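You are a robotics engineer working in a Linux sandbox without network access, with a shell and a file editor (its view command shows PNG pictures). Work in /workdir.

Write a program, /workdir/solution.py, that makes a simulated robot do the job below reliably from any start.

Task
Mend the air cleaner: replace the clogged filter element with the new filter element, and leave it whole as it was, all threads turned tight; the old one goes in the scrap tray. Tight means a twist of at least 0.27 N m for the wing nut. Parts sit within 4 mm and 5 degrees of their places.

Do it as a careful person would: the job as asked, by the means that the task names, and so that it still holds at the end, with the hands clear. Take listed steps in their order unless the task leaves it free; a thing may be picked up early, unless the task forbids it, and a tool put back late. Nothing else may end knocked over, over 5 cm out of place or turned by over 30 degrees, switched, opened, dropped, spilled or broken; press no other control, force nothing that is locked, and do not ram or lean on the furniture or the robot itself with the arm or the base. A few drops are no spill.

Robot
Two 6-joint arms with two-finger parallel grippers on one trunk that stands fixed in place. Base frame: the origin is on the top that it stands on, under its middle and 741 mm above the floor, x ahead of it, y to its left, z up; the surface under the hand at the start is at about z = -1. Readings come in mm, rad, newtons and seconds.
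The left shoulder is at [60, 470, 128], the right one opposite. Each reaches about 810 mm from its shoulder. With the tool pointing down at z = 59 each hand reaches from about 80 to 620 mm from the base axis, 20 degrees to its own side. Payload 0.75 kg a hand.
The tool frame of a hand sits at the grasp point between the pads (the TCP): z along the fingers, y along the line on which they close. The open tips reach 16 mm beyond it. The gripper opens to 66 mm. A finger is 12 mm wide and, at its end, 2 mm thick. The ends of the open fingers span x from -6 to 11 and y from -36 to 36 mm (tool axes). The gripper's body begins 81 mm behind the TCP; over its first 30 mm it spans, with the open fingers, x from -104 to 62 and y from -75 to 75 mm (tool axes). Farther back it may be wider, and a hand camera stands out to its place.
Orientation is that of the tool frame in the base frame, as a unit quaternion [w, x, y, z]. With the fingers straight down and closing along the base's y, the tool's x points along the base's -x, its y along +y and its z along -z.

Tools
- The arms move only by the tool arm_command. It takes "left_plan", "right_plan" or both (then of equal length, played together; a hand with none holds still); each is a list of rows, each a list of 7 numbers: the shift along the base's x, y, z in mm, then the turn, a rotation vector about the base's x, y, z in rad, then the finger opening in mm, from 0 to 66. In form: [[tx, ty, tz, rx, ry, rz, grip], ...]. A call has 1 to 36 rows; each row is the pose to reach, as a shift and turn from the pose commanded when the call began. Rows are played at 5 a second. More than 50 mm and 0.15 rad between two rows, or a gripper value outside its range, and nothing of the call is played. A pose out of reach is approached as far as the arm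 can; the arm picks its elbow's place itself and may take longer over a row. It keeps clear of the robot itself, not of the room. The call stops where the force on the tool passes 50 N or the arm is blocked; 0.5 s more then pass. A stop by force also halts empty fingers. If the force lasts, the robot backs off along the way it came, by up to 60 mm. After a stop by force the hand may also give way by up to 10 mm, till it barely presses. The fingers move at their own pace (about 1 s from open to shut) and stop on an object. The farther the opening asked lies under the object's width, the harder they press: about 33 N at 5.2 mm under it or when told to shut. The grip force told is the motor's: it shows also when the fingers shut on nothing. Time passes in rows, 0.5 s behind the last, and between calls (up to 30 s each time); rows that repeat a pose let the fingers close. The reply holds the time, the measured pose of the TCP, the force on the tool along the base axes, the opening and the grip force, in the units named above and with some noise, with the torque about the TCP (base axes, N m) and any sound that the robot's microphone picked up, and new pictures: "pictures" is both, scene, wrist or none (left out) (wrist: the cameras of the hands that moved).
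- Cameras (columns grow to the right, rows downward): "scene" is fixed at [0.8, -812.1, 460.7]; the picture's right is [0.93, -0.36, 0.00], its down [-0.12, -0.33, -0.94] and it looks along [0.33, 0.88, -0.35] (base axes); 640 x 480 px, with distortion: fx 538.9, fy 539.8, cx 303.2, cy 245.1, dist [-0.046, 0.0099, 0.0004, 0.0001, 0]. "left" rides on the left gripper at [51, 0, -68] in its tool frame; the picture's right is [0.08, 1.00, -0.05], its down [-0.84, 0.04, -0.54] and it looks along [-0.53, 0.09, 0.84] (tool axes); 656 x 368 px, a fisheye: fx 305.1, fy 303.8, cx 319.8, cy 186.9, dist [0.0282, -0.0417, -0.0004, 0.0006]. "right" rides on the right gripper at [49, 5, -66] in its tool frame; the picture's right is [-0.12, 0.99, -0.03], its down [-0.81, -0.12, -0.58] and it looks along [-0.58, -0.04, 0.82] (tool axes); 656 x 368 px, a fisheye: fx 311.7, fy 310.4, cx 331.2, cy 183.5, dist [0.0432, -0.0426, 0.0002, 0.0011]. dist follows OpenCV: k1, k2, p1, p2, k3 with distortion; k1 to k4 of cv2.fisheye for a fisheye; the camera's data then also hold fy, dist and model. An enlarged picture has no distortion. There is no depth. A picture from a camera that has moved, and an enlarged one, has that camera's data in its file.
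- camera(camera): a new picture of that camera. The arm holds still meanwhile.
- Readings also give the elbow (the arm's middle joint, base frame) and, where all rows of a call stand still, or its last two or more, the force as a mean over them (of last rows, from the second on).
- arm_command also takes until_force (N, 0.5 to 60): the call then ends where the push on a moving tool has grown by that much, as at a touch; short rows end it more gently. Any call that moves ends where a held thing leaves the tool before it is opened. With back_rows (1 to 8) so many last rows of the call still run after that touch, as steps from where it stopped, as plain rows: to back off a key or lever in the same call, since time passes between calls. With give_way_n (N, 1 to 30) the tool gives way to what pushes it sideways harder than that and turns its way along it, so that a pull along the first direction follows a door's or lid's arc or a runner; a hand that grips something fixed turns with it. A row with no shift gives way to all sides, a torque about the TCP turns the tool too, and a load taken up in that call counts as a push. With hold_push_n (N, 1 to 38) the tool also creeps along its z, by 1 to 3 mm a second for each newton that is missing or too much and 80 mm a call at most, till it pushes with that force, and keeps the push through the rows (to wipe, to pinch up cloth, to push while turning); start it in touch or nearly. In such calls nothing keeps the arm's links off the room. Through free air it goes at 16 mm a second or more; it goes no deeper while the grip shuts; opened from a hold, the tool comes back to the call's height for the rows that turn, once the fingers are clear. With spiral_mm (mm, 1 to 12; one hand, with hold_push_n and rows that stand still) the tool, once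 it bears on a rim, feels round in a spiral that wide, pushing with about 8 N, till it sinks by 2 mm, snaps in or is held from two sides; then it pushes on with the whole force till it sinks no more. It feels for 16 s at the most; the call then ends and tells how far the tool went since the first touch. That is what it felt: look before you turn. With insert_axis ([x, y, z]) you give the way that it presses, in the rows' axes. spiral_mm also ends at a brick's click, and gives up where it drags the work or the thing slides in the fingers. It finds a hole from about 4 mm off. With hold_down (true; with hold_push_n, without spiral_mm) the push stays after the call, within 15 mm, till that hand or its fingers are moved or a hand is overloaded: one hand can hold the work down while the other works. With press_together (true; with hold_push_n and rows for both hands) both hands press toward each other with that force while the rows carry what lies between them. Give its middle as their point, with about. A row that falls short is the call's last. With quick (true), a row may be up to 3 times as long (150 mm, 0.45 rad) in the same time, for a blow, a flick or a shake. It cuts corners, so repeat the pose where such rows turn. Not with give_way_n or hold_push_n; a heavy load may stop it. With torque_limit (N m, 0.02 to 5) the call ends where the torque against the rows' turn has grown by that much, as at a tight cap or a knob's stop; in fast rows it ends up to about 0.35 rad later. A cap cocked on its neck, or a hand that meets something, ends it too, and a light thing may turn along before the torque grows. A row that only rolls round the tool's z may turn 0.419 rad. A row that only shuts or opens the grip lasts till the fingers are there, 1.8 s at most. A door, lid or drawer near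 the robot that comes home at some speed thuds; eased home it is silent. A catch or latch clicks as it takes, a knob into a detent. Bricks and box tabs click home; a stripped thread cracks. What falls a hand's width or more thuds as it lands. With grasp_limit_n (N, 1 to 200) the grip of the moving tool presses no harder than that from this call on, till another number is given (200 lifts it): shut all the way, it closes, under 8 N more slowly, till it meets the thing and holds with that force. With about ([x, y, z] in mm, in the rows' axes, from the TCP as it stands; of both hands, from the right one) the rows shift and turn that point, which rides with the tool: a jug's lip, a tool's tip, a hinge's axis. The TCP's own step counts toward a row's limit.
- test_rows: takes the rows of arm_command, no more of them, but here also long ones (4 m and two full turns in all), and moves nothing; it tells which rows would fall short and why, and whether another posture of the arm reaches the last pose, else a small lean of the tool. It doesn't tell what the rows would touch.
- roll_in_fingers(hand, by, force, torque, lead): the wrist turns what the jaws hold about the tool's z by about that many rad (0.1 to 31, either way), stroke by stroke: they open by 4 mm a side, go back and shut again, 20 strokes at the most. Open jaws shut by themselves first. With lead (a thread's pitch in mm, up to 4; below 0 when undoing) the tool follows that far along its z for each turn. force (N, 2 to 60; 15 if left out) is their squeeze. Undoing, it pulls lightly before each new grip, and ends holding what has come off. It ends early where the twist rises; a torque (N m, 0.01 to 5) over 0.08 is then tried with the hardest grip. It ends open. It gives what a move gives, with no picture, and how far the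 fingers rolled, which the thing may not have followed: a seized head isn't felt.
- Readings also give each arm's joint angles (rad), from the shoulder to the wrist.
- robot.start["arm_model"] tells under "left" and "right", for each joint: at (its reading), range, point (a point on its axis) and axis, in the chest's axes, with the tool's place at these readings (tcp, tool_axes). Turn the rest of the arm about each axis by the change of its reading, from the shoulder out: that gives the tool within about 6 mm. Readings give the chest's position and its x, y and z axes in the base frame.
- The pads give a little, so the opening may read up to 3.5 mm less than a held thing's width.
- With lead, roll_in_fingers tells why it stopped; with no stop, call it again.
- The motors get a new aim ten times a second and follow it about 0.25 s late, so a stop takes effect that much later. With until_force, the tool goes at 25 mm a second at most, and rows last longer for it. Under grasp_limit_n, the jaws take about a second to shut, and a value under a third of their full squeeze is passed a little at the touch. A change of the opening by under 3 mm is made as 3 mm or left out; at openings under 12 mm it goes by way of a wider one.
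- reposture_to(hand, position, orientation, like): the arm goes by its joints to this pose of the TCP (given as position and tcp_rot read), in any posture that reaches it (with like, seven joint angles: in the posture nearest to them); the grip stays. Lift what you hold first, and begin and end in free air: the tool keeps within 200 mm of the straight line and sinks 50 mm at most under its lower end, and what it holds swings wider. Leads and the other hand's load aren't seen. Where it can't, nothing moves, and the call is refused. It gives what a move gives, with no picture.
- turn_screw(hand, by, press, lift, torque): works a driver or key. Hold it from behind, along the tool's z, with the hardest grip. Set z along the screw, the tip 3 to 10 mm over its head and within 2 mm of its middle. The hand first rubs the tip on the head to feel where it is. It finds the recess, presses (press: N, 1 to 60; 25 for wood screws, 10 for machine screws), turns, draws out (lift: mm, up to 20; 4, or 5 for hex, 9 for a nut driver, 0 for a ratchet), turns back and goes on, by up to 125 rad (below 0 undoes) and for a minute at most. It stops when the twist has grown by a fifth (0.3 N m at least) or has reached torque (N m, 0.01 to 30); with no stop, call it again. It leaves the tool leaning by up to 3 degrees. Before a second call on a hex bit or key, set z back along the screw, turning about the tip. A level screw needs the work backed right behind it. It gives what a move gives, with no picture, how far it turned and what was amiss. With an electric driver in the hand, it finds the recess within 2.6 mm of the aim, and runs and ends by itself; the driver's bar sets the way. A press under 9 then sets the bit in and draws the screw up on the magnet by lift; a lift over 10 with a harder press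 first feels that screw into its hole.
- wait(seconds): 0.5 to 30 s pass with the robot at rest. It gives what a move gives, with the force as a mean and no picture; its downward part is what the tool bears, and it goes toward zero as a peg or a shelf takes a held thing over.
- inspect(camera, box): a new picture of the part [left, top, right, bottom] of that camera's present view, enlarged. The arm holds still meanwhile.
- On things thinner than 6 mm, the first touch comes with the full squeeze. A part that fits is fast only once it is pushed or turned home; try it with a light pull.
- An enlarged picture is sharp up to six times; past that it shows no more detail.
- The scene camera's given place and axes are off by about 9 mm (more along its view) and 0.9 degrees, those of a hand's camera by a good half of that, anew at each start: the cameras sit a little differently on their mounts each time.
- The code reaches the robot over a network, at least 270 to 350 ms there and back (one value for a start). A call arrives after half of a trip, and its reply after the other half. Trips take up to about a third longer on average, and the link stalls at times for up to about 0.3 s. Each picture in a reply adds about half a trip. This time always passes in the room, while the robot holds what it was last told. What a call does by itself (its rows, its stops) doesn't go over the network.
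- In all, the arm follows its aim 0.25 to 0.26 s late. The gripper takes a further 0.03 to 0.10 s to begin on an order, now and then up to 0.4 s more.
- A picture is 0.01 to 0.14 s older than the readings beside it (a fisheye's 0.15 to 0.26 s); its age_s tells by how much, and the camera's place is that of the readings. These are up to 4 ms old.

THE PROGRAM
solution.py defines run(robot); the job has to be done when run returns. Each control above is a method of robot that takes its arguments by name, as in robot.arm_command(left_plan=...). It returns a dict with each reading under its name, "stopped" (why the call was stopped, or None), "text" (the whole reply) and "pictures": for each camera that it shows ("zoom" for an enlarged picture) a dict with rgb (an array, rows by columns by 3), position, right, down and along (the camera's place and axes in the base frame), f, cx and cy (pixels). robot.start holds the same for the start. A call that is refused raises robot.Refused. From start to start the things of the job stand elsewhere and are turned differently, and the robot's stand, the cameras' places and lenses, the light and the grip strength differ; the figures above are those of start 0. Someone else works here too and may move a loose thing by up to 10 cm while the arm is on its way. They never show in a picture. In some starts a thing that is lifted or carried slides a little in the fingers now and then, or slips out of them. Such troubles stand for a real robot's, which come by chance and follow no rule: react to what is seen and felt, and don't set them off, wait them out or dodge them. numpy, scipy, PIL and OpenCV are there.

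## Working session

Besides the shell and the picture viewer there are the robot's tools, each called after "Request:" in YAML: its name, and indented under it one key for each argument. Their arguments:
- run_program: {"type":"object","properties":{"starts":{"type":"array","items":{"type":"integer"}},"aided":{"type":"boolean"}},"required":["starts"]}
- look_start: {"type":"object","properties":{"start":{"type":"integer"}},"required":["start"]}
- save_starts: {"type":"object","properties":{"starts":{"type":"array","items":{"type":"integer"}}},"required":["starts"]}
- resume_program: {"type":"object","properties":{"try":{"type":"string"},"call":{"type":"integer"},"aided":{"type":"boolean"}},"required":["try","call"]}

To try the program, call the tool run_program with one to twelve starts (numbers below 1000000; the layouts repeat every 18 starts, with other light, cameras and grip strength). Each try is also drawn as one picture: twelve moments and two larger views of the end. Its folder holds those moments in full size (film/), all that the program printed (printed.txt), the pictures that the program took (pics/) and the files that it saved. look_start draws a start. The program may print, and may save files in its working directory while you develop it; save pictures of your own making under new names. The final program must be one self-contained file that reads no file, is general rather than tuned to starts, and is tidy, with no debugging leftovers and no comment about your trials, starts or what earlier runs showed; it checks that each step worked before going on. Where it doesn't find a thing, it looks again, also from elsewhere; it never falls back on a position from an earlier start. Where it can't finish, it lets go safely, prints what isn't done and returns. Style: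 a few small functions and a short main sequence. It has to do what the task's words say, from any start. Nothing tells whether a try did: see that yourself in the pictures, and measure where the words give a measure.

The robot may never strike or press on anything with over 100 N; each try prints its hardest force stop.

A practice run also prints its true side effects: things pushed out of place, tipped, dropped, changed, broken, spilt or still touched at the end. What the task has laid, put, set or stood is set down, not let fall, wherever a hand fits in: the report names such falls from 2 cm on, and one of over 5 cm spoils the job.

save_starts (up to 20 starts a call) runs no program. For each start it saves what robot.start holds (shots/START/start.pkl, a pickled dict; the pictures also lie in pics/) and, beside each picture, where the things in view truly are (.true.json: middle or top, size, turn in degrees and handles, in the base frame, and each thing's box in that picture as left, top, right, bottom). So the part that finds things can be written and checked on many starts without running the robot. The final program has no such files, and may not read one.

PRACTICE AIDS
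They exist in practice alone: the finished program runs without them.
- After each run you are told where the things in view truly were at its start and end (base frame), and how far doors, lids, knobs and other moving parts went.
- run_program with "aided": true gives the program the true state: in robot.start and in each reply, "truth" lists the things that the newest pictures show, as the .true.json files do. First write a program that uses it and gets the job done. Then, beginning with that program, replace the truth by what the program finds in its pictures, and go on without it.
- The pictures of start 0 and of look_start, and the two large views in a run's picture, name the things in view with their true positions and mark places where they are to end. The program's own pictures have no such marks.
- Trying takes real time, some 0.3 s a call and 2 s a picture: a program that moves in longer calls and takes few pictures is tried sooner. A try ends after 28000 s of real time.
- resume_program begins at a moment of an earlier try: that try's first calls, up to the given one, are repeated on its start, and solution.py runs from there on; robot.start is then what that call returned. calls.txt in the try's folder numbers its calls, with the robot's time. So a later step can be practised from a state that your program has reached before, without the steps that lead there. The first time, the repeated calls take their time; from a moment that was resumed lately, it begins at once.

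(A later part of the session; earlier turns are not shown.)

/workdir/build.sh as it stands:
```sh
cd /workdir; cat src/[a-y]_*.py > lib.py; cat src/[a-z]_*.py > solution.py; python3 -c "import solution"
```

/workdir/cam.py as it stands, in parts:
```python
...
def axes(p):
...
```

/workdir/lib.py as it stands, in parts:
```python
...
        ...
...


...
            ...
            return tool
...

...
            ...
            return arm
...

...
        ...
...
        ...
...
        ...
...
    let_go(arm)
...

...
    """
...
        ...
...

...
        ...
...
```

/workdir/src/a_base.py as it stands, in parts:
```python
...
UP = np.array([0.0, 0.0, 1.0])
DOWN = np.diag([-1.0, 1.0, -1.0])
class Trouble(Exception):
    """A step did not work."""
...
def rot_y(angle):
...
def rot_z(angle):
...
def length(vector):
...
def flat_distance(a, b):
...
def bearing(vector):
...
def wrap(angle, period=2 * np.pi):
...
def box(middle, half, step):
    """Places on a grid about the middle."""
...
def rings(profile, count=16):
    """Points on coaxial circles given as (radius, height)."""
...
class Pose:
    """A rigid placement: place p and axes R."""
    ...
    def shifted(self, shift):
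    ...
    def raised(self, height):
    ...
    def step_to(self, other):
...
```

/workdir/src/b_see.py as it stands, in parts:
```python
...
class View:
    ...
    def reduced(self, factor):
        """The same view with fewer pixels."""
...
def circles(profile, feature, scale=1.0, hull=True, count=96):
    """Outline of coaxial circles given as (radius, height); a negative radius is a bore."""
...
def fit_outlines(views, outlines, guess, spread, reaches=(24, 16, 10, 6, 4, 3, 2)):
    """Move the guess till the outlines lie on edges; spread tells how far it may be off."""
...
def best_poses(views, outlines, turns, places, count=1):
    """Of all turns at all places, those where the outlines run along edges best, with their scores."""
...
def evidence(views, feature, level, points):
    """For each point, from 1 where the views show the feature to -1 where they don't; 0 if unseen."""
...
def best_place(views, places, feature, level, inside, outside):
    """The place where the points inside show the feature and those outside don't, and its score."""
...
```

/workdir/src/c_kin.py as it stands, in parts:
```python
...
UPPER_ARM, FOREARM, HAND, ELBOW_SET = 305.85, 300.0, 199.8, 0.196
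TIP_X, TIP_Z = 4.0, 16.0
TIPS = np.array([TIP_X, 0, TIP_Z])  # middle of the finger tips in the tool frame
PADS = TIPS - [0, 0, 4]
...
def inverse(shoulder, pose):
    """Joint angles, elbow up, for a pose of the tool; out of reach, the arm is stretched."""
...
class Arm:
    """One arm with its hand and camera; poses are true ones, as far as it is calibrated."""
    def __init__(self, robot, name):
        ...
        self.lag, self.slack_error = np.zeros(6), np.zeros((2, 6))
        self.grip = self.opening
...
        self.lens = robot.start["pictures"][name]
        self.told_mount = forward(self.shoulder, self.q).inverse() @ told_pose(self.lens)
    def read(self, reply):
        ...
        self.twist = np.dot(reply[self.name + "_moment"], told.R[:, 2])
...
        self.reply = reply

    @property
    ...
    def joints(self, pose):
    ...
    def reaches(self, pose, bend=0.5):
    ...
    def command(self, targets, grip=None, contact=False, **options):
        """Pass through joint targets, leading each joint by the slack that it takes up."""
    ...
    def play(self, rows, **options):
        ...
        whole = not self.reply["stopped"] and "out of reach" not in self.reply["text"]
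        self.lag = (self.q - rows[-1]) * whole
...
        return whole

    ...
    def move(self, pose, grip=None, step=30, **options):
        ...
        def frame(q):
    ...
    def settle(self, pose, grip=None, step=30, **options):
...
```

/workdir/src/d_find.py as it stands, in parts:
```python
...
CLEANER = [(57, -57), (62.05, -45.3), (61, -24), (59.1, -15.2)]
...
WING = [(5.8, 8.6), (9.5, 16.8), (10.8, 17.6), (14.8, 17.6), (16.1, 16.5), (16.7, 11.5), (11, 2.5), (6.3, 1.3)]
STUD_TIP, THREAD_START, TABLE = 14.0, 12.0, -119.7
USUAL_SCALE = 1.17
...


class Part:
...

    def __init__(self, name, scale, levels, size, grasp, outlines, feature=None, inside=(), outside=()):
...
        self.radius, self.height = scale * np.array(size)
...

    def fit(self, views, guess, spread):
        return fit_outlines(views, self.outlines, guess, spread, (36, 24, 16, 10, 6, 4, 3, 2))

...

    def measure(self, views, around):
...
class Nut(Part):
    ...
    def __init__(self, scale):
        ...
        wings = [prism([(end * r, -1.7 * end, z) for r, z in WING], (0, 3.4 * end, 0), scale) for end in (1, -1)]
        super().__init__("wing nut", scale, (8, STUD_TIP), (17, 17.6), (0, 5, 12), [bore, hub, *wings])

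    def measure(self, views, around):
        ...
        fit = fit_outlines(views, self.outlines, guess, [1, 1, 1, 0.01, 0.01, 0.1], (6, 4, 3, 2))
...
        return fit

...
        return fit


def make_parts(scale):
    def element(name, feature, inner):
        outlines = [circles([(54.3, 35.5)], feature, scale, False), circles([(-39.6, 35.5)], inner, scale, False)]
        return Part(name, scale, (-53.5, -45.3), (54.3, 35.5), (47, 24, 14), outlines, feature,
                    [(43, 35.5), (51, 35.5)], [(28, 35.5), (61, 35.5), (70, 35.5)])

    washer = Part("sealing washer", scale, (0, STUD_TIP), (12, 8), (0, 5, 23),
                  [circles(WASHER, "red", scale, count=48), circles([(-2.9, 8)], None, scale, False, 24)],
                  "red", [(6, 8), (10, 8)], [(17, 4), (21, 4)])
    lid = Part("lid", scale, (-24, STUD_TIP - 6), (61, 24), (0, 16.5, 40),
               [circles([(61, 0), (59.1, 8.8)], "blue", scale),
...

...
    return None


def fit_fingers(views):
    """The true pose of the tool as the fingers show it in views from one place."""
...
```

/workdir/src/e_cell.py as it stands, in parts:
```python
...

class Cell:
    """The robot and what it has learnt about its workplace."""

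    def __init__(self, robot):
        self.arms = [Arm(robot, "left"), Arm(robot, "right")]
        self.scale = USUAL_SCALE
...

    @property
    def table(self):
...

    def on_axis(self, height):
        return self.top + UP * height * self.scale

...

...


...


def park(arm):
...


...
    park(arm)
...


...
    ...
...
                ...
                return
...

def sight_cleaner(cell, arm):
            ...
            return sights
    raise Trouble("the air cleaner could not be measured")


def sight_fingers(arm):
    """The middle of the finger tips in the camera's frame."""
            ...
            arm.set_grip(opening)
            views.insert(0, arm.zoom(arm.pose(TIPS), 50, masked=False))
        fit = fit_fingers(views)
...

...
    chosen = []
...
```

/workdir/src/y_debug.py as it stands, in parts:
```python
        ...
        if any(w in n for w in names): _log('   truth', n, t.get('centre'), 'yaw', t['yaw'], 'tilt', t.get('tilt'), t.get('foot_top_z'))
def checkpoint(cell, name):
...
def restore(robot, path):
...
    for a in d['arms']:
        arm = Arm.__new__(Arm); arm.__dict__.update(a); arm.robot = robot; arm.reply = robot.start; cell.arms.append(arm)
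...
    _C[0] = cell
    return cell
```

View /tmp/m.jpg

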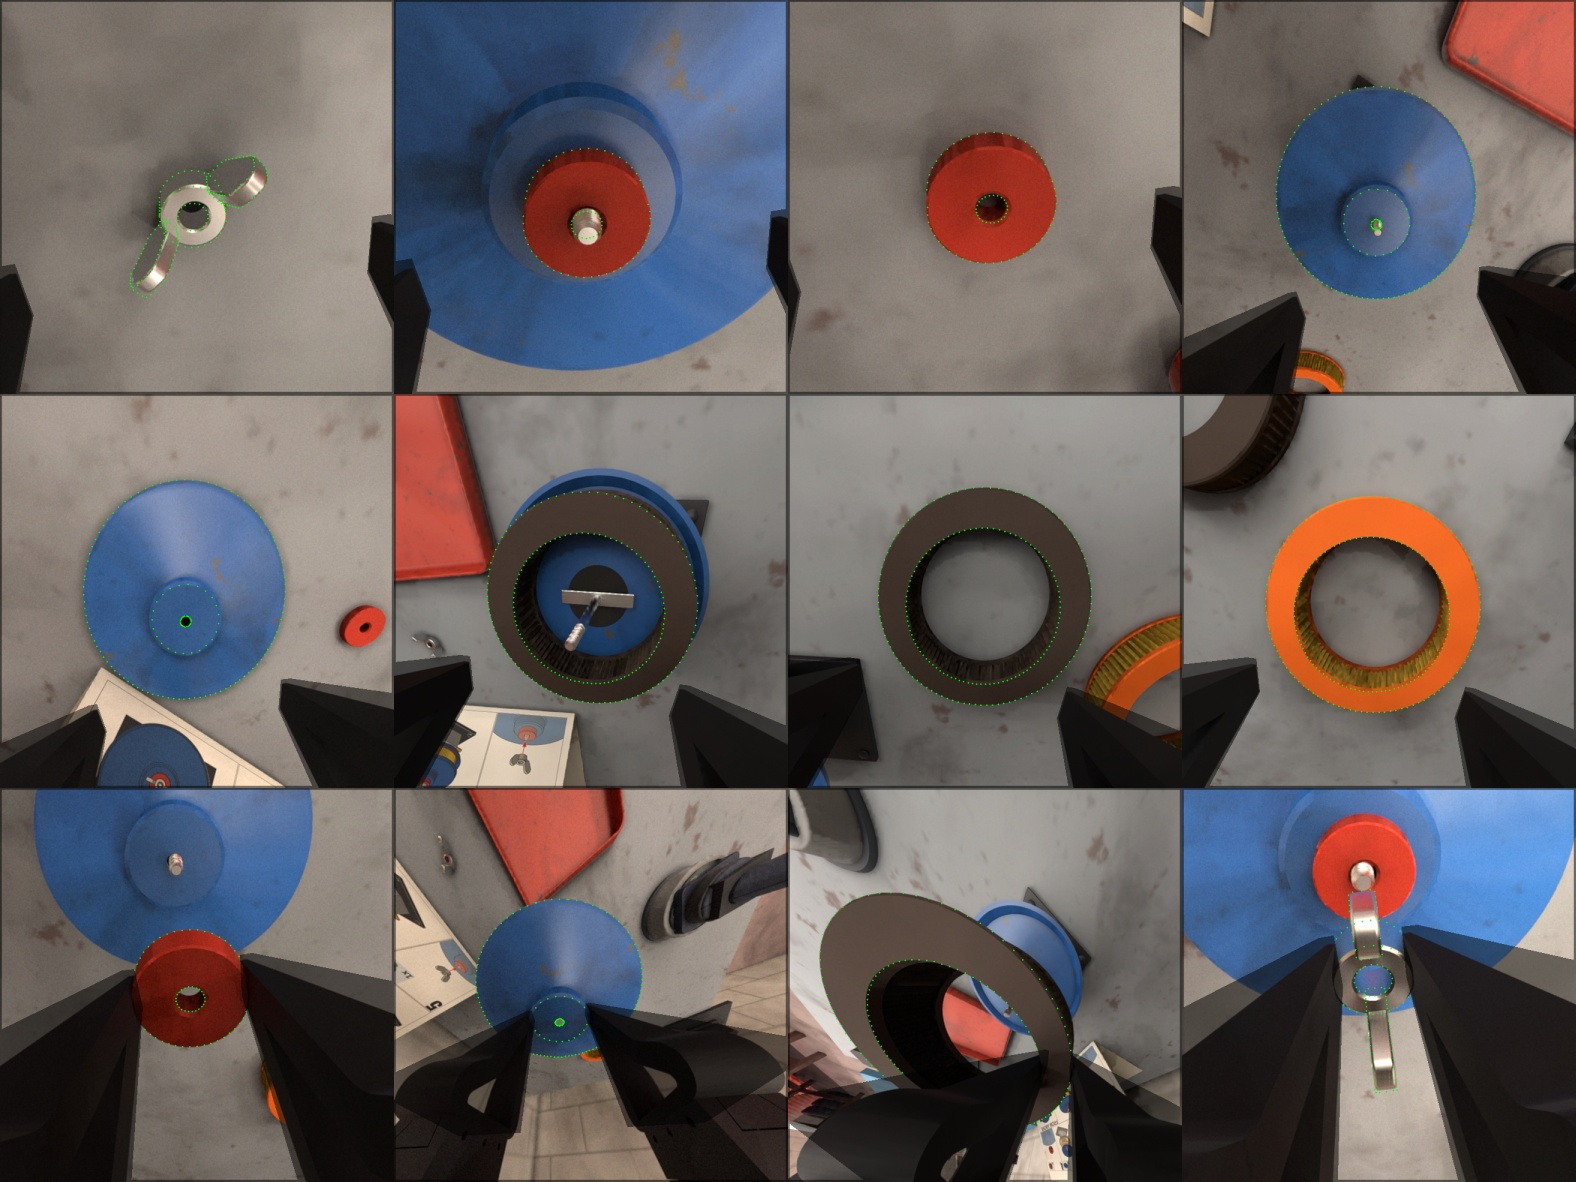

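```bash
cd /workdir && python3 - <<'E'
p='src/c_kin.py'; s=open(p).read()
s=s.replace('''        self.grip = self.opening
''','''        self.grip = self.opening
        self.load = self.held = None  # the part in the fingers, and its pose in the tool frame
''')
s=s.replace('''        self.lag = (self.q - rows[-1]) * whole
''','''        self.lag = (self.q - rows[-1]) * whole
        if self.load:
            part = self.load
            part.pose = self.pose @ self.held
            if self.opening < 0.6 * part.width or "left the tool" in self.reply["text"]:
                self.load = None
                raise Trouble(f"the {part.name} slipped out of the fingers")
''')
s=s.replace('''        self.reply = reply
''','''        self.support = reply[self.name + "_wrist_force"][2]
        self.reply = reply
''')
open(p,'w').write(s)
p='src/d_find.py'; s=open(p).read()
s=s.replace("WASHER = [(12, 0.6), (12, 7.9)]","WASHER = [(12.1, 0.5), (12.1, 7.5)]")
s=s.replace("self.name, self.seat, self.outlines, self.feature = name, seat, outlines, feature","self.name, self.outlines, self.feature = name, outlines, feature\n        self.seat, self.entry = levels")
s=s.replace("name, scale, seat, size,","name, scale, levels, size,").replace('scale, 8, (17','scale, (8, STUD_TIP), (17').replace('scale, -53.5, (54.3','scale, (-53.5, -45.3), (54.3').replace('scale, 0, (12, 8)','scale, (0, STUD_TIP), (12, 8)').replace('scale, -24, (61','scale, (-24, STUD_TIP - 6), (61')
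s=s.replace('''    def fit(self, views, guess, spread):
        return fit_outlines(views, self.outlines, guess, spread, (36, 24, 16, 10, 6, 4, 3, 2))
''','''    def fit(self, views, guess, spread):
        return fit_outlines(views, self.outlines, guess, spread, (36, 24, 16, 10, 6, 4, 3, 2))

    def measure_held(self, view, held):
        """The part's pose in the tool frame, from a view given in that frame."""
        return self.fit([view], held, [4, 1, 4, 0.03, 0.1, 1e-3])
''')
s=s.replace('''        fit.match = score
        return fit
''','''        fit.match = score + 0.15
        return fit

    def measure_held(self, view, held):
        turns = [rot_y(b) @ held.R @ rot_z(a) for a in np.arange(-0.6, 0.61, 0.15) for b in (-0.25, 0, 0.25)]
        (rough, _), = best_poses([view.reduced(3)], self.outlines, turns, box(held.p, (6, 0, 6), 1.2))
        turns = [rot_y(b) @ rough.R @ rot_z(a) for a in (-0.05, 0, 0.05) for b in np.arange(-0.25, 0.26, 0.05)]
        (guess, score), = best_poses([view], self.outlines, turns, box(rough.p, (6, 0.6, 4), 0.6))
        fit = fit_outlines([view], self.outlines, guess, [2, 1, 2, 0.02, 0.1, 0.1], (6, 4, 3, 2))
        fit.match = score + 0.15
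        return fit
''')
s=s.replace('''def fit_fingers(''','''def tray_in(views, height):
    """The middle of the tray's rim if the views show it whole, else None."""
    x, y = np.mgrid[-100:700:3, -750:750:3]
    places = np.dstack([x, y, np.full(x.shape, height)])
    count, blobs = cv2.connectedComponents((evidence(views, "red", 0.15, places) > 0.1).astype(np.uint8))
    for blob in range(1, count):
        points = places[blobs == blob][:, :2]
        middle, sides, _ = cv2.minAreaRect(points.astype(np.float32))
        if 155 < min(sides) and max(sides) < min(220, min(sides) + 18) and 9 * len(points) > 0.4 * np.prod(sides):
            return np.r_[middle, height]
    return None


def fit_fingers(''')
open(p,'w').write(s)

p='src/e_cell.py'; s=open(p).read()
a=s.index('class Cell'); b=s.index('def sight_fingers')
s=s[:a]+'''class Cell:
    """The robot and what it has learnt about its workplace."""

    def __init__(self, robot):
        self.arms = [Arm(robot, "left"), Arm(robot, "right")]
        self.scale = USUAL_SCALE
        self.top = None  # where the top of the seated lid is
        self.tray = None  # the middle of the tray's rim
        self.parts = ()

    @property
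    def table(self):
        return self.on_axis(TABLE)[2]

    def on_axis(self, height):
        return self.top + UP * height * self.scale

    def nearest_arm(self, *places):
        return min(self.arms, key=lambda arm: max(flat_distance(arm.shoulder, place) for place in places))

    def make_room_for(self, arm):
        park(self.arms[arm is self.arms[0]])


def own_side(arm):
    return np.array([280.0, arm.side * 370, 0])


def park(arm):
    pose = arm.aimed(own_side(arm), 340, 0.25)
    if length(arm.pose.p - pose.p) > 40:
        if arm.pose.p[2] < 230:
            arm.move(arm.eased(arm.pose.raised(240 - arm.pose.p[2])), step=15)
        arm.move(pose)


def overview(arm):
    park(arm)
    return arm.zoom(own_side(arm), 400)


def wide_views(cell):
    """More and more views of the table from high up."""
    views = [overview(arm) for arm in cell.arms]
    yield views
    for x, y, roll in ((330, 100, 0), (230, 150, 1.2), (380, 330, -1.0), (250, 520, 0)):
        for arm in cell.arms:
            cell.make_room_for(arm)
            place = np.array([x, arm.side * y, 0])
            arm.move(arm.eased(arm.aimed(place, 350, 0.3, arm.side * roll)))
            views.append(arm.zoom(place, 400))
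            yield views[-2:]


def spot_cleaner(views, places):
    inside, outside = rings([(32, -14), (44, -14), (55, -15)]), rings([(76, -18), (88, -18)])
    return best_place(views, places, "blue", 0.15, USUAL_SCALE * inside, USUAL_SCALE * outside)


def find_cleaner(cell):
    for views in wide_views(cell):
        cell.top, score = spot_cleaner(views, box([320, 0, 140], (170, 260, 0), 7))
        note("rough", cell.top, score, keep=views)
        if score > 0.4:
            return
    raise Trouble("the air cleaner was not found")


def find_tray(cell):
    for views in wide_views(cell):
        for view in views:
            cell.tray = tray_in([view], cell.table + TRAY_HEIGHT)
            if cell.tray is not None:
                note("tray", cell.tray)
                return
    raise Trouble("the scrap tray was not found")


def sight_cleaner(cell, arm):
    """Views of the closed cleaner from several postures, as (joints, its pose in the camera)."""
    outlines = [circles(CLEANER, "blue", cell.scale), circles(WASHER, "red", cell.scale, count=32)]
    guess, sights = Pose(cell.top), []
    for back, lean, roll, sway in ((170, 0.25, -0.8, 0), (130, 0.1, -2.2, 0.25), (85, 0, -1.6, 0),
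                                   (85, 0, 0.3, 0), (85, 0, 2.2, 0), (150, 0.1, 1.0, -0.25)) * 2:
        lean += arm.least_lean(cell.top, back, 0.75)
        arm.move(arm.aimed(guess.p, back, lean, roll * arm.side, sway), 66)
        view = arm.zoom(guess.p - 25 * UP, 105 if sights else 140)
        guess.p, _ = spot_cleaner([view], box(guess.p, (60, 60, 0), 4))
        fit = fit_outlines([view], outlines, guess, [20, 20, 20, 0.06, 0.06, 1e-3],
                           (50, 35, 24, 16, 10, 6, 4, 3, 2))
        note("sight", arm.name, fit.match, fit.pose.p, show=(view, outlines, fit.pose))
        if fit.match > 0.6:
            guess = fit.pose
            sights.append((arm.joints(view.tool), view.pose.inverse() @ fit.pose))
        if len(sights) == 6:
            return sights
    raise Trouble("the air cleaner could not be measured")


'''+s[b:]
s=s.replace("arm.zoom(arm.pose([TIP_X, 0, TIP_Z]), 50)","arm.zoom(arm.pose(TIPS), 50, masked=False)").replace("[TIP_X, 0, TIP_Z]","TIPS")
s=s.replace('''    for arm, other in ((cell.far, cell.near), (cell.near, cell.far)):
        park(other)
''','''    for arm in cell.arms:
        cell.make_room_for(arm)
''')
s+='''

def free_places(cell, arm, parts):
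    """For each of the parts, a place on the bare table with room for it and for the hand."""
    x, y = np.mgrid[-100:700:8, -750:750:8]
    places = np.dstack([x, y, np.full(x.shape, cell.table)])
    views = [overview(each) for each in cell.arms]
    blocked = np.all([evidence([view], "clutter", 1, places) >= 0 for view in views], 0)
    low = [(cell.tray, 125)] + [(p.pose.p, p.radius) for p in cell.parts if p not in parts]
    room = np.min([flat_distance(places, middle) - radius for middle, radius in low], 0)
    tall = cv2.morphologyEx((blocked & (room > 25)).astype(np.uint8), cv2.MORPH_OPEN, np.ones((3, 3)))
    fixed = [(cell.top, 80), (np.zeros(3), 60)] + [(each.shoulder, 100) for each in cell.arms]
    headroom = np.min([8 * cv2.distanceTransform(1 - tall, cv2.DIST_L2, 5)]
                      + [flat_distance(places, middle) - radius for middle, radius in fixed], 0)
    slack_reach = 530 - flat_distance(places, arm.shoulder)
    chosen = []
    for part in parts:
        spare = np.min([headroom - 110, room - max(part.radius + 30, 55), slack_reach], 0)
        merit = np.minimum(spare, 25) - 0.02 * flat_distance(places, cell.top) - 0.02 * x
        chosen.append(places.reshape(-1, 3)[merit.argmax()])
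        note("free", part.name, chosen[-1], spare.ravel()[merit.argmax()])
        room = np.minimum(room, flat_distance(places, chosen[-1]) - part.radius)
    note("places", keep=dict(views=views, tall=tall, chosen=chosen))
    return chosen
'''
open(p,'w').write(s)
p='src/d_find.py'; s=open(p).read()
s=s.replace("USUAL_SCALE = 1.17\n","USUAL_SCALE = 1.17\nTRAY_HEIGHT = 32  # mm\n")
open(p,'w').write(s)
p='src/y_debug.py'; s=open(p).read()
a=s.index('def checkpoint')
s=s[:a]+'''def checkpoint(cell, name):
    arms = [{k: (cell.parts.index(v) if k == 'load' and v else v) for k, v in a.__dict__.items() if k not in ('robot', 'reply')} for a in cell.arms]
    _pk.dump(_plain(dict(cell={k: v for k, v in cell.__dict__.items() if k not in ('arms', 'parts')}, parts=[p.pose for p in cell.parts], arms=arms, n=_N)), open(f'ck_{name}.pkl', 'wb'))
    _log('CHECKPOINT', name, 'call', _N[1])
def restore(robot, path):
    d = _rich(_pk.load(open(path, 'rb'))); cell = Cell.__new__(Cell); cell.__dict__.update(d['cell']); cell.arms = []; _N[:] = d['n']
    cell.parts = make_parts(cell.scale)
    for p, q in zip(cell.parts, d['parts']): p.pose = q
    for a in d['arms']:
        arm = Arm.__new__(Arm); arm.__dict__.update(a); arm.robot = robot; arm.reply = robot.start; cell.arms.append(arm)
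        if arm.load is not None: arm.load = cell.parts[arm.load]
    _C[0] = cell
    return cell
'''
open(p,'w').write(s)
E
cat > src/f_handle.py <<'E'


# ---------------------------------------------------------------- handling

HAND_HULL = np.array([(x, side * y, z) for side in (1, -1) for x, y, z in (
    (4, 22, 16), (4, 45, -30), (62, 75, -81), (-20, 75, -81), (-104, 50, -81), (70, 20, -60))])
ALL_ROUND = np.arange(0, 2 * np.pi, np.pi / 18)


def travel(cell, arm, pose, grip=None):
    """Go to the pose, crossing the table higher than all that stands on it."""
    cell.make_room_for(arm)
    hang = TIP_Z + (arm.load.height + 0.2 * arm.load.radius if arm.load else 10)
    height = cell.on_axis(STUD_TIP)[2] + hang + 15
    way = [end.raised(height - end.p[2]) for end in (arm.pose, pose) if end.p[2] < height - 5]
    far = flat_distance(arm.pose.p, pose.p) > 25
    for goal in (way if far else []) + [pose]:
        if not arm.move(arm.eased(goal), grip if flat_distance(goal.p, pose.p) < 1 else None, step=22):
            raise Trouble(f"the {arm.name} arm was stopped on its way")


def strain(cell, arm, tool):
    """How awkward a pose of the tool is; over 100 if it is out of reach."""
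    q, hull = arm.joints(tool), tool(HAND_HULL)
    stretch = length(tool.p - HAND * tool.R[:, 2] - arm.shoulder)
    cost = 0.3 * q[5] ** 2 + q[3] ** 2 + max(0, stretch - 540) / 15 + 100 * (not arm.reaches(tool, 0.6))
    for top, radius in ((cell.on_axis(-13), 62 * cell.scale), (UP * 400, 55)):
        if flat_distance(tool.p, top) > radius:
            cost += ((radius + 30 - flat_distance(hull, top)) * (hull[:, 2] < top[2] + 20)).clip(0).max() / 5
    return cost


def tool_for(cell, arm, pose, held, yaws=ALL_ROUND):
    """The easiest pose of the tool that has the part at the pose, turned by any of the yaws."""
    return min((pose @ Pose(R=rot_z(yaw)) @ held.inverse() for yaw in yaws), key=lambda tool: strain(cell, arm, tool))


def usual_hold(part, lean=0.0, side=1):
    """The part's pose in the tool frame when it is held with the tool leaning about the closing line."""
    pads = [0, side * part.grasp_offset, part.grasp_height + 5 * np.sin(lean)]
    return (Pose(pads, rot_y(-lean) @ DOWN) @ Pose(-PADS)).inverse()


def plan_grasp(cell, arm, part, goal):
    """The most upright pose of the tool on the part that also serves at the goal."""
    yaws = (0, np.pi) if isinstance(part, Nut) else ALL_ROUND
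    ends = [part.pose] + [Pose(goal)] * (not isinstance(part, Nut))
    rise = 0 if part.grasp_offset else (part.entry - part.seat) * cell.scale
    for lean in np.arange(0, 0.75, 0.05):
        choices = []
        for held in (usual_hold(part, lean, side) for side in (1, -1)):
            tools = [tool_for(cell, arm, end.raised(rise), held, yaws) for end in ends]
            choices.append((sum(strain(cell, arm, tool) for tool in tools), tools[0].raised(-rise)))
        cost, tool = min(choices, key=lambda choice: choice[0])
        if cost < 100:
            note("grasp", part.name, arm.name, "lean", lean, "cost", cost, arm.joints(tool))
            return tool
    raise Trouble(f"the {part.name} is out of reach")


def look_closely(cell, arm, part, place):
    """Measure the part from two sides if it lies about there."""
    aim, views = place + UP * part.height / 2, []
    back = 130 if part.radius > 30 else 50
    for roll in sorted((-0.8, 0.8), key=lambda roll: abs(roll - arm.q[5])):
        travel(cell, arm, arm.eased(arm.aimed(aim, back, 0, roll), UP * back, 0.7), 66)
        views.append(arm.zoom(aim, 1.25 * part.radius + 24))
    fit = part.measure(views, place)
    note("measured " + part.name, fit.match, fit.pose.p, fit.pose.p - place, np.degrees(fit.pose.tilt), show=(views[0], part.outlines, fit.pose), keep=views[1]); truth(part.name.split()[0])
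    if fit.match > 0.45:
        part.pose = fit.pose
    return fit.match > 0.45


def likely_places(cell, part):
    """Places where the part may be, the likeliest first."""
    if part.pose:
        yield part.pose.p
    if part.feature:
        for views in wide_views(cell):
            place, score = part.spot(views, box([280, 0, cell.table], (230, 600, 0), min(8, part.radius / 3)))
            note("spotted " + part.name, place, score, keep=views)
            if score > 0.3:
                yield place


def locate(cell, part, goal):
    """Find the part anew, and give the arm that suits it and the goal best."""
    for place in likely_places(cell, part):
        arm = cell.nearest_arm(place, goal)
        if look_closely(cell, arm, part, place):
            return arm
    raise Trouble(f"the {part.name} was not found")


def check_hold(arm):
    """See how the part sits in the fingers."""
    part = arm.load
    view = arm.zoom((arm.pose @ arm.held)(UP * part.height * 0.7), 1.2 * part.radius + 14)
    view.pose = view.tool.inverse() @ view.pose
    fit = part.measure_held(view, arm.held)
    note("held " + part.name, fit.match, arm.opening, fit.pose.p, arm.held.step_to(fit.pose) * [1, 1, 1, 57, 57, 57], show=(view, part.outlines, fit.pose), keep=arm.held); truth(part.name.split()[0])
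    if fit.match > 0.4:
        arm.held = fit.pose
    part.pose = arm.pose @ arm.held


def close_on(arm, part):
    if not 0.7 * part.width < arm.set_grip(0, grasp_limit_n=200) < 1.2 * part.width + 3:
        note("missed", arm.opening)
        arm.set_grip(max(arm.opening, part.width) + 16)
        raise Trouble(f"the fingers missed the {part.name}")
    arm.load, arm.held = part, arm.pose.inverse() @ part.pose


def take(cell, part, goal):
    """Pick the part up, clear of the stud if it is on it; gives the arm that has it."""
    arm = locate(cell, part, goal)
    tool = plan_grasp(cell, arm, part, goal)
    travel(cell, arm, tool.raised(30), part.width + 18)
    arm.correct(arm.eased(tool.raised(28)), flat=2.5, height=6)
    arm.settle(tool, step=5, flat=1.0, height=1.5)
    close_on(arm, part)
    on_stud = flat_distance(part.pose.p, cell.top) < 45
    rise = cell.on_axis(STUD_TIP)[2] - part.pose.p[2] + 12 if on_stud else 25
    arm.command([arm.joints(arm.eased(tool.raised(z), arm.held.p)) for z in np.arange(3, rise + 4, 4)], contact=True)
    check_hold(arm)
    return arm


def lower(arm, tool, above, below):
    """Step down towards the pose till something bears the load; gives how high over the pose that is."""
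    least = np.inf
    for z in np.arange(above, -below, -2.5):
        goal = arm.eased(tool.raised(z), arm.held.p, 0.42)
        if not arm.move(goal, step=2, contact=True):
            raise Trouble(f"the {arm.load.name} met something on its way down")
        height = arm.pose(arm.held.p)[2] - tool(arm.held.p)[2]
        least = min(least, arm.support)
        if height - z > 6 or (height - z > 2.2 and arm.support > max(least, 3) + 7):
            break
    note("lowered", z, height, arm.support, least)
    return height


def let_go(arm):
    """Ease off, open the fingers and draw them out upwards."""
    part, arm.load = arm.load, None
    arm.command([arm.q], contact=True)
    arm.set_grip(arm.opening + 13)
    arm.move(arm.eased(arm.pose.raised(part.height + 12)), step=6)


def set_down(cell, arm, place, above=8):
    tool = tool_for(cell, arm, Pose(place), arm.held)
    travel(cell, arm, tool.raised(above + 22))
    check_hold(arm)
    tool = tool_for(cell, arm, Pose(place), arm.held)
    arm.settle(arm.eased(tool.raised(above + 2)), step=8, point=arm.held.p, flat=2.5, height=2)
    height = lower(arm, tool, above, 25)
    if height > 14:
        arm.move(arm.eased(tool.raised(height + 25)), step=8)
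        raise Trouble(f"the place for the {arm.load.name} is not free")
    let_go(arm)


def offer(cell, arm, shift, yaws=ALL_ROUND):
    """Bring the load just over where it enters its seat, off by a shift in the tool's axes.

    Gives the tool's pose with the load seated, and how far it is above that.
    """
    part = arm.load
    seat = Pose(cell.on_axis(part.seat))
    clear = (STUD_TIP - part.seat) * cell.scale + 14 + 0.15 * part.radius
    travel(cell, arm, arm.eased(tool_for(cell, arm, seat, arm.held, yaws).raised(clear), arm.held.p))
    check_hold(arm)
    above = (part.entry - part.seat) * cell.scale + 5
    tool = tool_for(cell, arm, seat.raised(above), arm.held, yaws).raised(-above)
    tool = tool.shifted(tool.R @ [*shift, 0] * [1, 1, 0])
    way = [arm.eased(tool.raised(z), arm.held.p, 0.45) for z in np.linspace(clear, above, int(clear - above) // 5 + 2)]
    arm.move(way[0], step=8)
    arm.command([arm.joints(pose) for pose in way[1:]])
    arm.correct(way[-1], arm.held.p, flat=0.7, height=2, tries=10)
    return tool, above


def is_seated(cell, part, within=3.0, tilt=0.07):
    return length(part.pose.p - cell.on_axis(part.seat)) < within and part.pose.tilt < tilt


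SHIFTS = [(0, 0), (0, 0), (2, 0), (-2, 0), (0, 2), (0, -2), (4, 0), (-4, 0)]


def put_on(cell, arm):
    """Lower the load over the stud onto its seat."""
    part = arm.load
    for shift in SHIFTS:
        tool, above = offer(cell, arm, shift)
        lower(arm, tool, above - 2.5, 12)
        check_hold(arm)
        note("put on", part.name, part.pose.p - cell.on_axis(part.seat), np.degrees(part.pose.tilt))
        if is_seated(cell, part, 5.5, 0.2):
            return let_go(arm)
        arm.move(arm.eased(tool.raised(above + 5), arm.held.p), step=4, contact=True)
    raise Trouble(f"the {part.name} would not go onto its seat")


def put_in_tray(cell, arm):
    """Look past the load at where the tray is now, and set the load down in it."""
    for roll in (0, 0.8, -0.8, 1.6, -1.6):
        pose = arm.aimed(cell.tray, 240, 0.15, roll) @ Pose(arm.held.p * [0, 2, 0])
        travel(cell, arm, pose)
        view = arm.zoom(cell.tray, 240)
        tray = tray_in([view], cell.tray[2])
        note("tray now", tray, show=(view,))
        if tray is not None:
            cell.tray = tray
            return set_down(cell, arm, tray - UP * (TRAY_HEIGHT - 4), TRAY_HEIGHT + 6)
    raise Trouble("the scrap tray was not found")
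E
cat > src/g_nut.py <<'E'


# ---------------------------------------------------------------- the thread

END_ROLL = 2.7
ROUND_WINGS = 56  # opening at which the fingers pass round the wings


def on_nut(cell, arm, foot, roll, held):
    """The tool's pose at that roll with the nut's foot there, leaning as little as will do."""
    lean = arm.least_lean(cell.on_axis(STUD_TIP + 3), 18, 0.45)
    return Pose(foot, arm.aimed(foot, 0, lean, roll).R @ DOWN) @ held.inverse()


def see_nut(cell, arm, nut, span=3.0):
    """Measure the nut's height and turn on the stud; False if it is not there."""
    place = np.r_[cell.top[:2], nut.pose.p[2]]
    view = arm.zoom(place + UP * 12, 32)
    turns = [rot_z(a) for a in np.arange(0, np.pi, 0.08)]
    (rough, _), = best_poses([view.reduced(2)], nut.outlines, turns, box(place, (0, 0, span), 0.7))
    turns = [rot_z(a) @ rough.R for a in (-0.06, -0.03, 0, 0.03, 0.06)]
    (pose, score), = best_poses([view], nut.outlines, turns, box(rough.p, (0.8, 0.8, 0), 0.4))
    note("nut", score, pose.p - cell.on_axis(8), np.degrees(pose.yaw), show=(view, nut.outlines, pose)); truth("nut")
    if score > 0.25:
        nut.pose = pose
    return score > 0.25


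def grip_nut(cell, arm, nut, way, force):
    """Shut the fingers on the hub, with room to roll the given way; gives the foot's place and the roll."""
    roll = wrap(bearing(cell.top - arm.shoulder) - nut.pose.yaw + 1.2 * way, np.pi) - 1.2 * way
    foot = np.r_[cell.top[:2], max(nut.pose.p[2] - 1.5, cell.on_axis(nut.seat)[2] + 0.5)]
    tool = on_nut(cell, arm, foot, roll, usual_hold(nut))
    if arm.pose.p[2] > tool.p[2] + 15:
        arm.move(arm.eased(tool.raised(25)), ROUND_WINGS)
    arm.settle(tool, ROUND_WINGS, step=6, point=PADS, flat=1.3, height=1.6)
    arm.set_grip(0, grasp_limit_n=force)
    note("gripped", arm.opening, roll)
    return foot, roll


def roll_nut(cell, arm, foot, first, last, held, step=0.125, **options):
    rolls = np.linspace(first, last, int(abs(last - first) / step) + 2)[1:]
    return arm.command([arm.joints(on_nut(cell, arm, foot, roll, held)) for roll in rolls], contact=True, **options)


def comes_off(cell, arm, nut):
    """Try the nut with a light pull; if it holds, the hand goes back."""
    start, was = arm.pose, nut.pose.p[2]
    for rise in (3, 5.5, 8, 11):
        arm.move(arm.eased(start.raised(rise), PADS, 0.4), step=2, contact=True)
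        risen = arm.pose.p[2] - start.p[2]
        if risen > 4.5 or (rise - risen > 2.5 and arm.support < -14):
            break
    note("pull", rise, risen, arm.support)
    if risen > 2.5 and see_nut(cell, arm, nut, 12) and nut.pose.p[2] > max(was, cell.on_axis(THREAD_START)[2]) + 2:
        return True
    arm.move(start, step=3, contact=True)
    return False


def hover_over_nut(cell, arm, nut):
    for roll in (0, 1, -1):
        travel(cell, arm, on_nut(cell, arm, cell.on_axis(nut.seat), roll, usual_hold(nut)).raised(32), ROUND_WINGS)
        if see_nut(cell, arm, nut, 6):
            return
    raise Trouble("the wing nut is not on its stud")


def undo_nut(cell, nut):
    """Turn the nut off, half a turn a stroke; gives the arm that then holds it."""
    arm = cell.nearest_arm(cell.top)
    hover_over_nut(cell, arm, nut)
    for _ in range(24):
        foot, roll = grip_nut(cell, arm, nut, -1, 200)
        if arm.opening < 1.4 * nut.width:
            roll_nut(cell, arm, foot, roll, -END_ROLL, usual_hold(nut))
            if comes_off(cell, arm, nut):
                close_on(arm, nut)
                arm.move(arm.eased(arm.pose.raised(20)), step=5)
                check_hold(arm)
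                return arm
        arm.set_grip(ROUND_WINGS)
        if not see_nut(cell, arm, nut):
            hover_over_nut(cell, arm, nut)
    raise Trouble("the wing nut would not come off")


def start_nut(cell, arm):
    """Set the held nut on the stud and turn it till a pull shows that the thread has caught."""
    nut = arm.load
    for shift in SHIFTS:
        arm.held = arm.held @ Pose(R=rot_z(np.pi * (arm.held.R[0, 0] > 0)))
        tool, above = offer(cell, arm, shift, [bearing(cell.top - arm.shoulder) + END_ROLL - 0.3])
        lower(arm, tool, above - 2.5, 2)
        foot = np.r_[tool(arm.held.p)[:2], nut.pose.p[2] - 2]
        roll_nut(cell, arm, foot, 0.3 - END_ROLL, END_ROLL - 0.3, arm.held)
        check_hold(arm)
        if not comes_off(cell, arm, nut):
            arm.load = None
            return arm.set_grip(ROUND_WINGS)
    raise Trouble("the wing nut would not catch its thread")


def tighten_nut(cell, nut):
    arm = cell.nearest_arm(cell.top)
    for _ in range(24):
        if not see_nut(cell, arm, nut):
            hover_over_nut(cell, arm, nut)
        foot, roll = grip_nut(cell, arm, nut, 1, 200)
        if not roll_nut(cell, arm, foot, roll, END_ROLL, usual_hold(nut), 0.07, torque_limit=0.12):
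            note("snug", arm.twist, arm.q[5]); checkpoint(cell, "snug"); see_nut(cell, arm, nut)
            return
        note("stroke", arm.twist)
        arm.set_grip(ROUND_WINGS)
E
cat > src/z_main.py <<'E'


def run(robot):
    cell = _C[0] = Cell(Spy(robot))
    find_cleaner(cell)
    calibrate(cell)
    cell.parts = nut, washer, lid, old, new = make_parts(cell.scale)
    for part in (nut, washer, lid, old):
        part.pose = Pose(cell.on_axis(part.seat))
    find_tray(cell)
    locate(cell, new, cell.top); checkpoint(cell, "cal")
    arm = undo_nut(cell, nut); checkpoint(cell, "off")
    spots = free_places(cell, arm, [lid, washer, nut])
    set_down(cell, arm, spots[2])
    for part, spot in ((washer, spots[1]), (lid, spots[0])):
        set_down(cell, take(cell, part, spot), spot); checkpoint(cell, "parked_" + part.name[:3])
    put_in_tray(cell, take(cell, old, cell.tray)); checkpoint(cell, "scrapped")
    for part in (new, lid, washer):
        put_on(cell, take(cell, part, cell.on_axis(part.seat))); locate(cell, part, cell.top); checkpoint(cell, "on_" + part.name[:3])
    start_nut(cell, take(cell, nut, cell.top)); checkpoint(cell, "started")
    tighten_nut(cell, nut)
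E
sh build.sh
```

```text
(no output)
```

Request:
run_program:
  starts: [13,5,7,16]
  aided: true

```text
start 13: the program crashed; ended at 229 s after 125 calls; force stops 0; side effects: ac nut is still touched; ac nut was turned back after it was tightened; picture: runs/014_start13/film.png
truly, at the start (base frame, mm): new filter element middle [291.0, 294.0, 13.0], turned -26.0 degrees; air cleaner lid middle [271.0, -44.0, 123.0], turned -101.0 degrees; sealing washer middle [271.0, -44.0, 142.0], turned -101.0 degrees; wing nut middle [271.0, -44.0, 158.0], turned -101.0 degrees; clogged filter element middle [271.0, -44.0, 94.0], turned -101.0 degrees; scrap top [155.0, -241.0, -6.0], turned -94.0 degrees; scrap tray middle [155.0, -241.0, 6.0], turned -94.0 degrees; air cleaner leaflet middle [500.0, -346.0, 129.0], turned -100.0 degrees
truly, at the end (base frame, mm): new filter element middle [291.0, 294.0, 13.0], turned -26.0 degrees; air cleaner lid middle [271.0, -44.0, 123.0], turned -100.0 degrees; sealing washer middle [271.0, -44.0, 142.0], turned -97.0 degrees; wing nut middle [271.0, -44.0, 159.0], turned -152.0 degrees; clogged filter element middle [271.0, -44.0, 94.0], turned -101.0 degrees; scrap top [155.0, -241.0, -6.0], turned -94.0 degrees; scrap tray middle [155.0, -241.0, 6.0], turned -94.0 degrees; air cleaner leaflet middle [500.0, -346.0, 129.0], turned -100.0 degrees
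Traceback (most recent call last):
  File "solution.py", line 1268, in run
    arm = undo_nut(cell, nut); checkpoint(cell, "off")
  File "solution.py", line 1153, in undo_nut
    roll_nut(cell, arm, foot, roll, -END_ROLL, usual_hold(nut))
    ~~~~~~~~^^^^^^^^^^^^^^^^^^^^^^^^^^^^^^^^^^^^^^^^^^^^^^^^^^^
  File "solution.py", line 1120, in roll_nut
    return arm.command([arm.joints(on_nut(cell, arm, foot, roll, held)) for roll in rolls], contact=True, **options)
           ~~~~~~~~~~~^^^^^^^^^^^^^^^^^^^^^^^^^^^^^^^^^^^^^^^^^^^^^^^^^^^^^^^^^^^^^^^^^^^^^^^^^^^^^^^^^^^^^^^^^^^^^^
  File "solution.py", line 468, in command
    if not all(self.play(part, **options) for part in np.array_split(rows, len(rows) // 36 + 1)):
           ~~~^^^^^^^^^^^^^^^^^^^^^^^^^^^^^^^^^^^^^^^^^^^^^^^^^^^^^^^^^^^^^^^^^^^^^^^^^^^^^^^^^^
  File "solution.py", line 468, in <genexpr>
    if not all(self.play(part, **options) for part in np.array_split(rows, len(rows) // 36 + 1)):
               ~~~~~~~~~^^^^^^^^^^^^^^^^^
  File "solution.py", line 478, in play
    self.read(self.robot.arm_command(**{self.name + "_plan": plan}, **options))
              ~~~~~~~~~~~~~~~~~~~~~~^^^^^^^^^^^^^^^^^^^^^^^^^^^^^^^^^^^^^^^^^^
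  File "solution.py", line 1234, in f
    r = getattr(s.r, n)(**k); _N[1] += 1; _N[2] = r.get('time', _N[2])
Refused: row 1 steps farther than a row can; nothing moved

start 5: the program crashed; ended at 202 s after 113 calls; force stops 0; side effects: the hand isn't clear of ac washer; ac nut was turned back after it was tightened; picture: runs/014_start5/film.png
truly, at the start (base frame, mm): new filter element middle [361.0, -309.0, 15.0], turned -83.0 degrees; air cleaner lid middle [399.0, 26.0, 120.0], turned -94.0 degrees; sealing washer middle [399.0, 26.0, 138.0], turned -94.0 degrees; wing nut middle [399.0, 26.0, 153.0], turned -112.0 degrees; clogged filter element middle [399.0, 26.0, 92.0], turned -94.0 degrees; scrap top [387.0, 379.0, -2.0], turned -90.0 degrees; scrap tray middle [387.0, 379.0, 11.0], turned -90.0 degrees; air cleaner leaflet middle [641.0, -74.0, 125.0], turned -84.0 degrees
truly, at the end (base frame, mm): new filter element middle [361.0, -309.0, 15.0], turned -83.0 degrees; air cleaner lid middle [400.0, 26.0, 120.0], turned -94.0 degrees; sealing washer middle [400.0, 26.0, 138.0], turned -114.0 degrees; wing nut middle [399.0, 26.0, 155.0], turned -77.0 degrees; clogged filter element middle [399.0, 26.0, 92.0], turned -94.0 degrees; scrap top [387.0, 379.0, -2.0], turned -90.0 degrees; air cleaner leaflet middle [641.0, -74.0, 125.0], turned -84.0 degrees; scrap tray middle [387.0, 379.0, 11.0], turned -90.0 degrees
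Traceback (most recent call last):
  File "solution.py", line 1268, in run
    arm = undo_nut(cell, nut); checkpoint(cell, "off")
  File "solution.py", line 1151, in undo_nut
    foot, roll = grip_nut(cell, arm, nut, -1, 200)
                 ~~~~~~~~^^^^^^^^^^^^^^^^^^^^^^^^^
  File "solution.py", line 1112, in grip_nut
    arm.settle(tool, ROUND_WINGS, step=6, point=PADS, flat=1.3, height=1.6)
    ~~~~~~~~~~^^^^^^^^^^^^^^^^^^^^^^^^^^^^^^^^^^^^^^^^^^^^^^^^^^^^^^^^^^^^^
  File "solution.py", line 530, in settle
    return self.correct(pose, **options)
           ~~~~~~~~~~~~^^^^^^^^^^^^^^^^^
  File "solution.py", line 525, in correct
    self.command(np.linspace(self.q, self.q + change, count + 1)[1:], **options)
    ~~~~~~~~~~~~^^^^^^^^^^^^^^^^^^^^^^^^^^^^^^^^^^^^^^^^^^^^^^^^^^^^^^^^^^^^^^^^
  File "solution.py", line 468, in command
    if not all(self.play(part, **options) for part in np.array_split(rows, len(rows) // 36 + 1)):
           ~~~^^^^^^^^^^^^^^^^^^^^^^^^^^^^^^^^^^^^^^^^^^^^^^^^^^^^^^^^^^^^^^^^^^^^^^^^^^^^^^^^^^
  File "solution.py", line 468, in <genexpr>
    if not all(self.play(part, **options) for part in np.array_split(rows, len(rows) // 36 + 1)):
               ~~~~~~~~~^^^^^^^^^^^^^^^^^
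  File "solution.py", line 478, in play
    self.read(self.robot.arm_command(**{self.name + "_plan": plan}, **options))
              ~~~~~~~~~~~~~~~~~~~~~~^^^^^^^^^^^^^^^^^^^^^^^^^^^^^^^^^^^^^^^^^^
  File "solution.py", line 1234, in f
    r = getattr(s.r, n)(**k); _N[1] += 1; _N[2] = r.get('time', _N[2])
Refused: row 1 steps farther than a row can; nothing moved

start 7: the program crashed; ended at 300 s after 162 calls; force stops 0; side effects: ac nut is still touched; ac nut was turned back after it was tightened; picture: runs/014_start7/film.png
truly, at the start (base frame, mm): new filter element middle [373.0, -368.0, 22.0], turned -1.0 degrees; air cleaner lid middle [384.0, -88.0, 135.0], turned -91.0 degrees; sealing washer middle [384.0, -88.0, 154.0], turned -91.0 degrees; wing nut middle [384.0, -88.0, 170.0], turned 16.0 degrees; clogged filter element middle [384.0, -88.0, 105.0], turned -91.0 degrees; scrap top [372.0, 229.0, 4.0], turned -97.0 degrees; scrap tray middle [372.0, 229.0, 15.0], turned -97.0 degrees
truly, at the end (base frame, mm): new filter element middle [373.0, -368.0, 22.0], turned -1.0 degrees; air cleaner lid middle [384.0, -88.0, 135.0], turned -91.0 degrees; sealing washer middle [384.0, -88.0, 154.0], turned -91.0 degrees; wing nut middle [384.0, -88.0, 173.0], turned 25.0 degrees; clogged filter element middle [384.0, -88.0, 105.0], turned -91.0 degrees; scrap top [372.0, 229.0, 4.0], turned -97.0 degrees; scrap tray middle [372.0, 229.0, 15.0], turned -97.0 degrees; air cleaner leaflet middle [695.0, -304.0, 130.0], turned -92.0 degrees
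Traceback (most recent call last):
  File "solution.py", line 1268, in run
    arm = undo_nut(cell, nut); checkpoint(cell, "off")
  File "solution.py", line 1153, in undo_nut
    roll_nut(cell, arm, foot, roll, -END_ROLL, usual_hold(nut))
    ~~~~~~~~^^^^^^^^^^^^^^^^^^^^^^^^^^^^^^^^^^^^^^^^^^^^^^^^^^^
  File "solution.py", line 1120, in roll_nut
    return arm.command([arm.joints(on_nut(cell, arm, foot, roll, held)) for roll in rolls], contact=True, **options)
           ~~~~~~~~~~~^^^^^^^^^^^^^^^^^^^^^^^^^^^^^^^^^^^^^^^^^^^^^^^^^^^^^^^^^^^^^^^^^^^^^^^^^^^^^^^^^^^^^^^^^^^^^^
  File "solution.py", line 468, in command
    if not all(self.play(part, **options) for part in np.array_split(rows, len(rows) // 36 + 1)):
           ~~~^^^^^^^^^^^^^^^^^^^^^^^^^^^^^^^^^^^^^^^^^^^^^^^^^^^^^^^^^^^^^^^^^^^^^^^^^^^^^^^^^^
  File "solution.py", line 468, in <genexpr>
    if not all(self.play(part, **options) for part in np.array_split(rows, len(rows) // 36 + 1)):
               ~~~~~~~~~^^^^^^^^^^^^^^^^^
  File "solution.py", line 478, in play
    self.read(self.robot.arm_command(**{self.name + "_plan": plan}, **options))
              ~~~~~~~~~~~~~~~~~~~~~~^^^^^^^^^^^^^^^^^^^^^^^^^^^^^^^^^^^^^^^^^^
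  File "solution.py", line 1234, in f
    r = getattr(s.r, n)(**k); _N[1] += 1; _N[2] = r.get('time', _N[2])
Refused: row 8 steps farther than a row can; nothing moved

start 16: the program crashed; ended at 620 s after 315 calls; force stops 0; side effects: none; picture: runs/014_start16/film.png
truly, at the start (base frame, mm): new filter element middle [215.0, -268.0, 19.0], turned -7.0 degrees; air cleaner lid middle [313.0, -126.0, 131.0], turned -101.0 degrees; sealing washer middle [313.0, -126.0, 150.0], turned -101.0 degrees; wing nut middle [313.0, -126.0, 166.0], turned -101.0 degrees; clogged filter element middle [313.0, -126.0, 102.0], turned -101.0 degrees; scrap top [359.0, 216.0, 1.0], turned -113.0 degrees; air cleaner leaflet middle [537.0, -349.0, 123.0], turned -113.0 degrees; scrap tray middle [359.0, 216.0, 13.0], turned -113.0 degrees
truly, at the end (base frame, mm): new filter element middle [215.0, -268.0, 19.0], turned -7.0 degrees; air cleaner lid middle [273.0, -574.0, 12.0], turned 180.0 degrees; sealing washer middle [280.0, -394.0, 2.0], turned -141.0 degrees; wing nut middle [84.0, -253.0, 8.0], turned 85.0 degrees; clogged filter element middle [313.0, -126.0, 102.0], turned -101.0 degrees; scrap top [359.0, 216.0, 1.0], turned -113.0 degrees; scrap tray middle [359.0, 216.0, 13.0], turned -113.0 degrees
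Traceback (most recent call last):
  File "solution.py", line 1273, in run
    put_in_tray(cell, take(cell, old, cell.tray)); checkpoint(cell, "scrapped")
                      ~~~~^^^^^^^^^^^^^^^^^^^^^^
  File "solution.py", line 975, in take
    arm = locate(cell, part, goal)
  File "solution.py", line 950, in locate
    raise Trouble(f"the {part.name} was not found")
<run_path>.Trouble: the clogged element was not found
```

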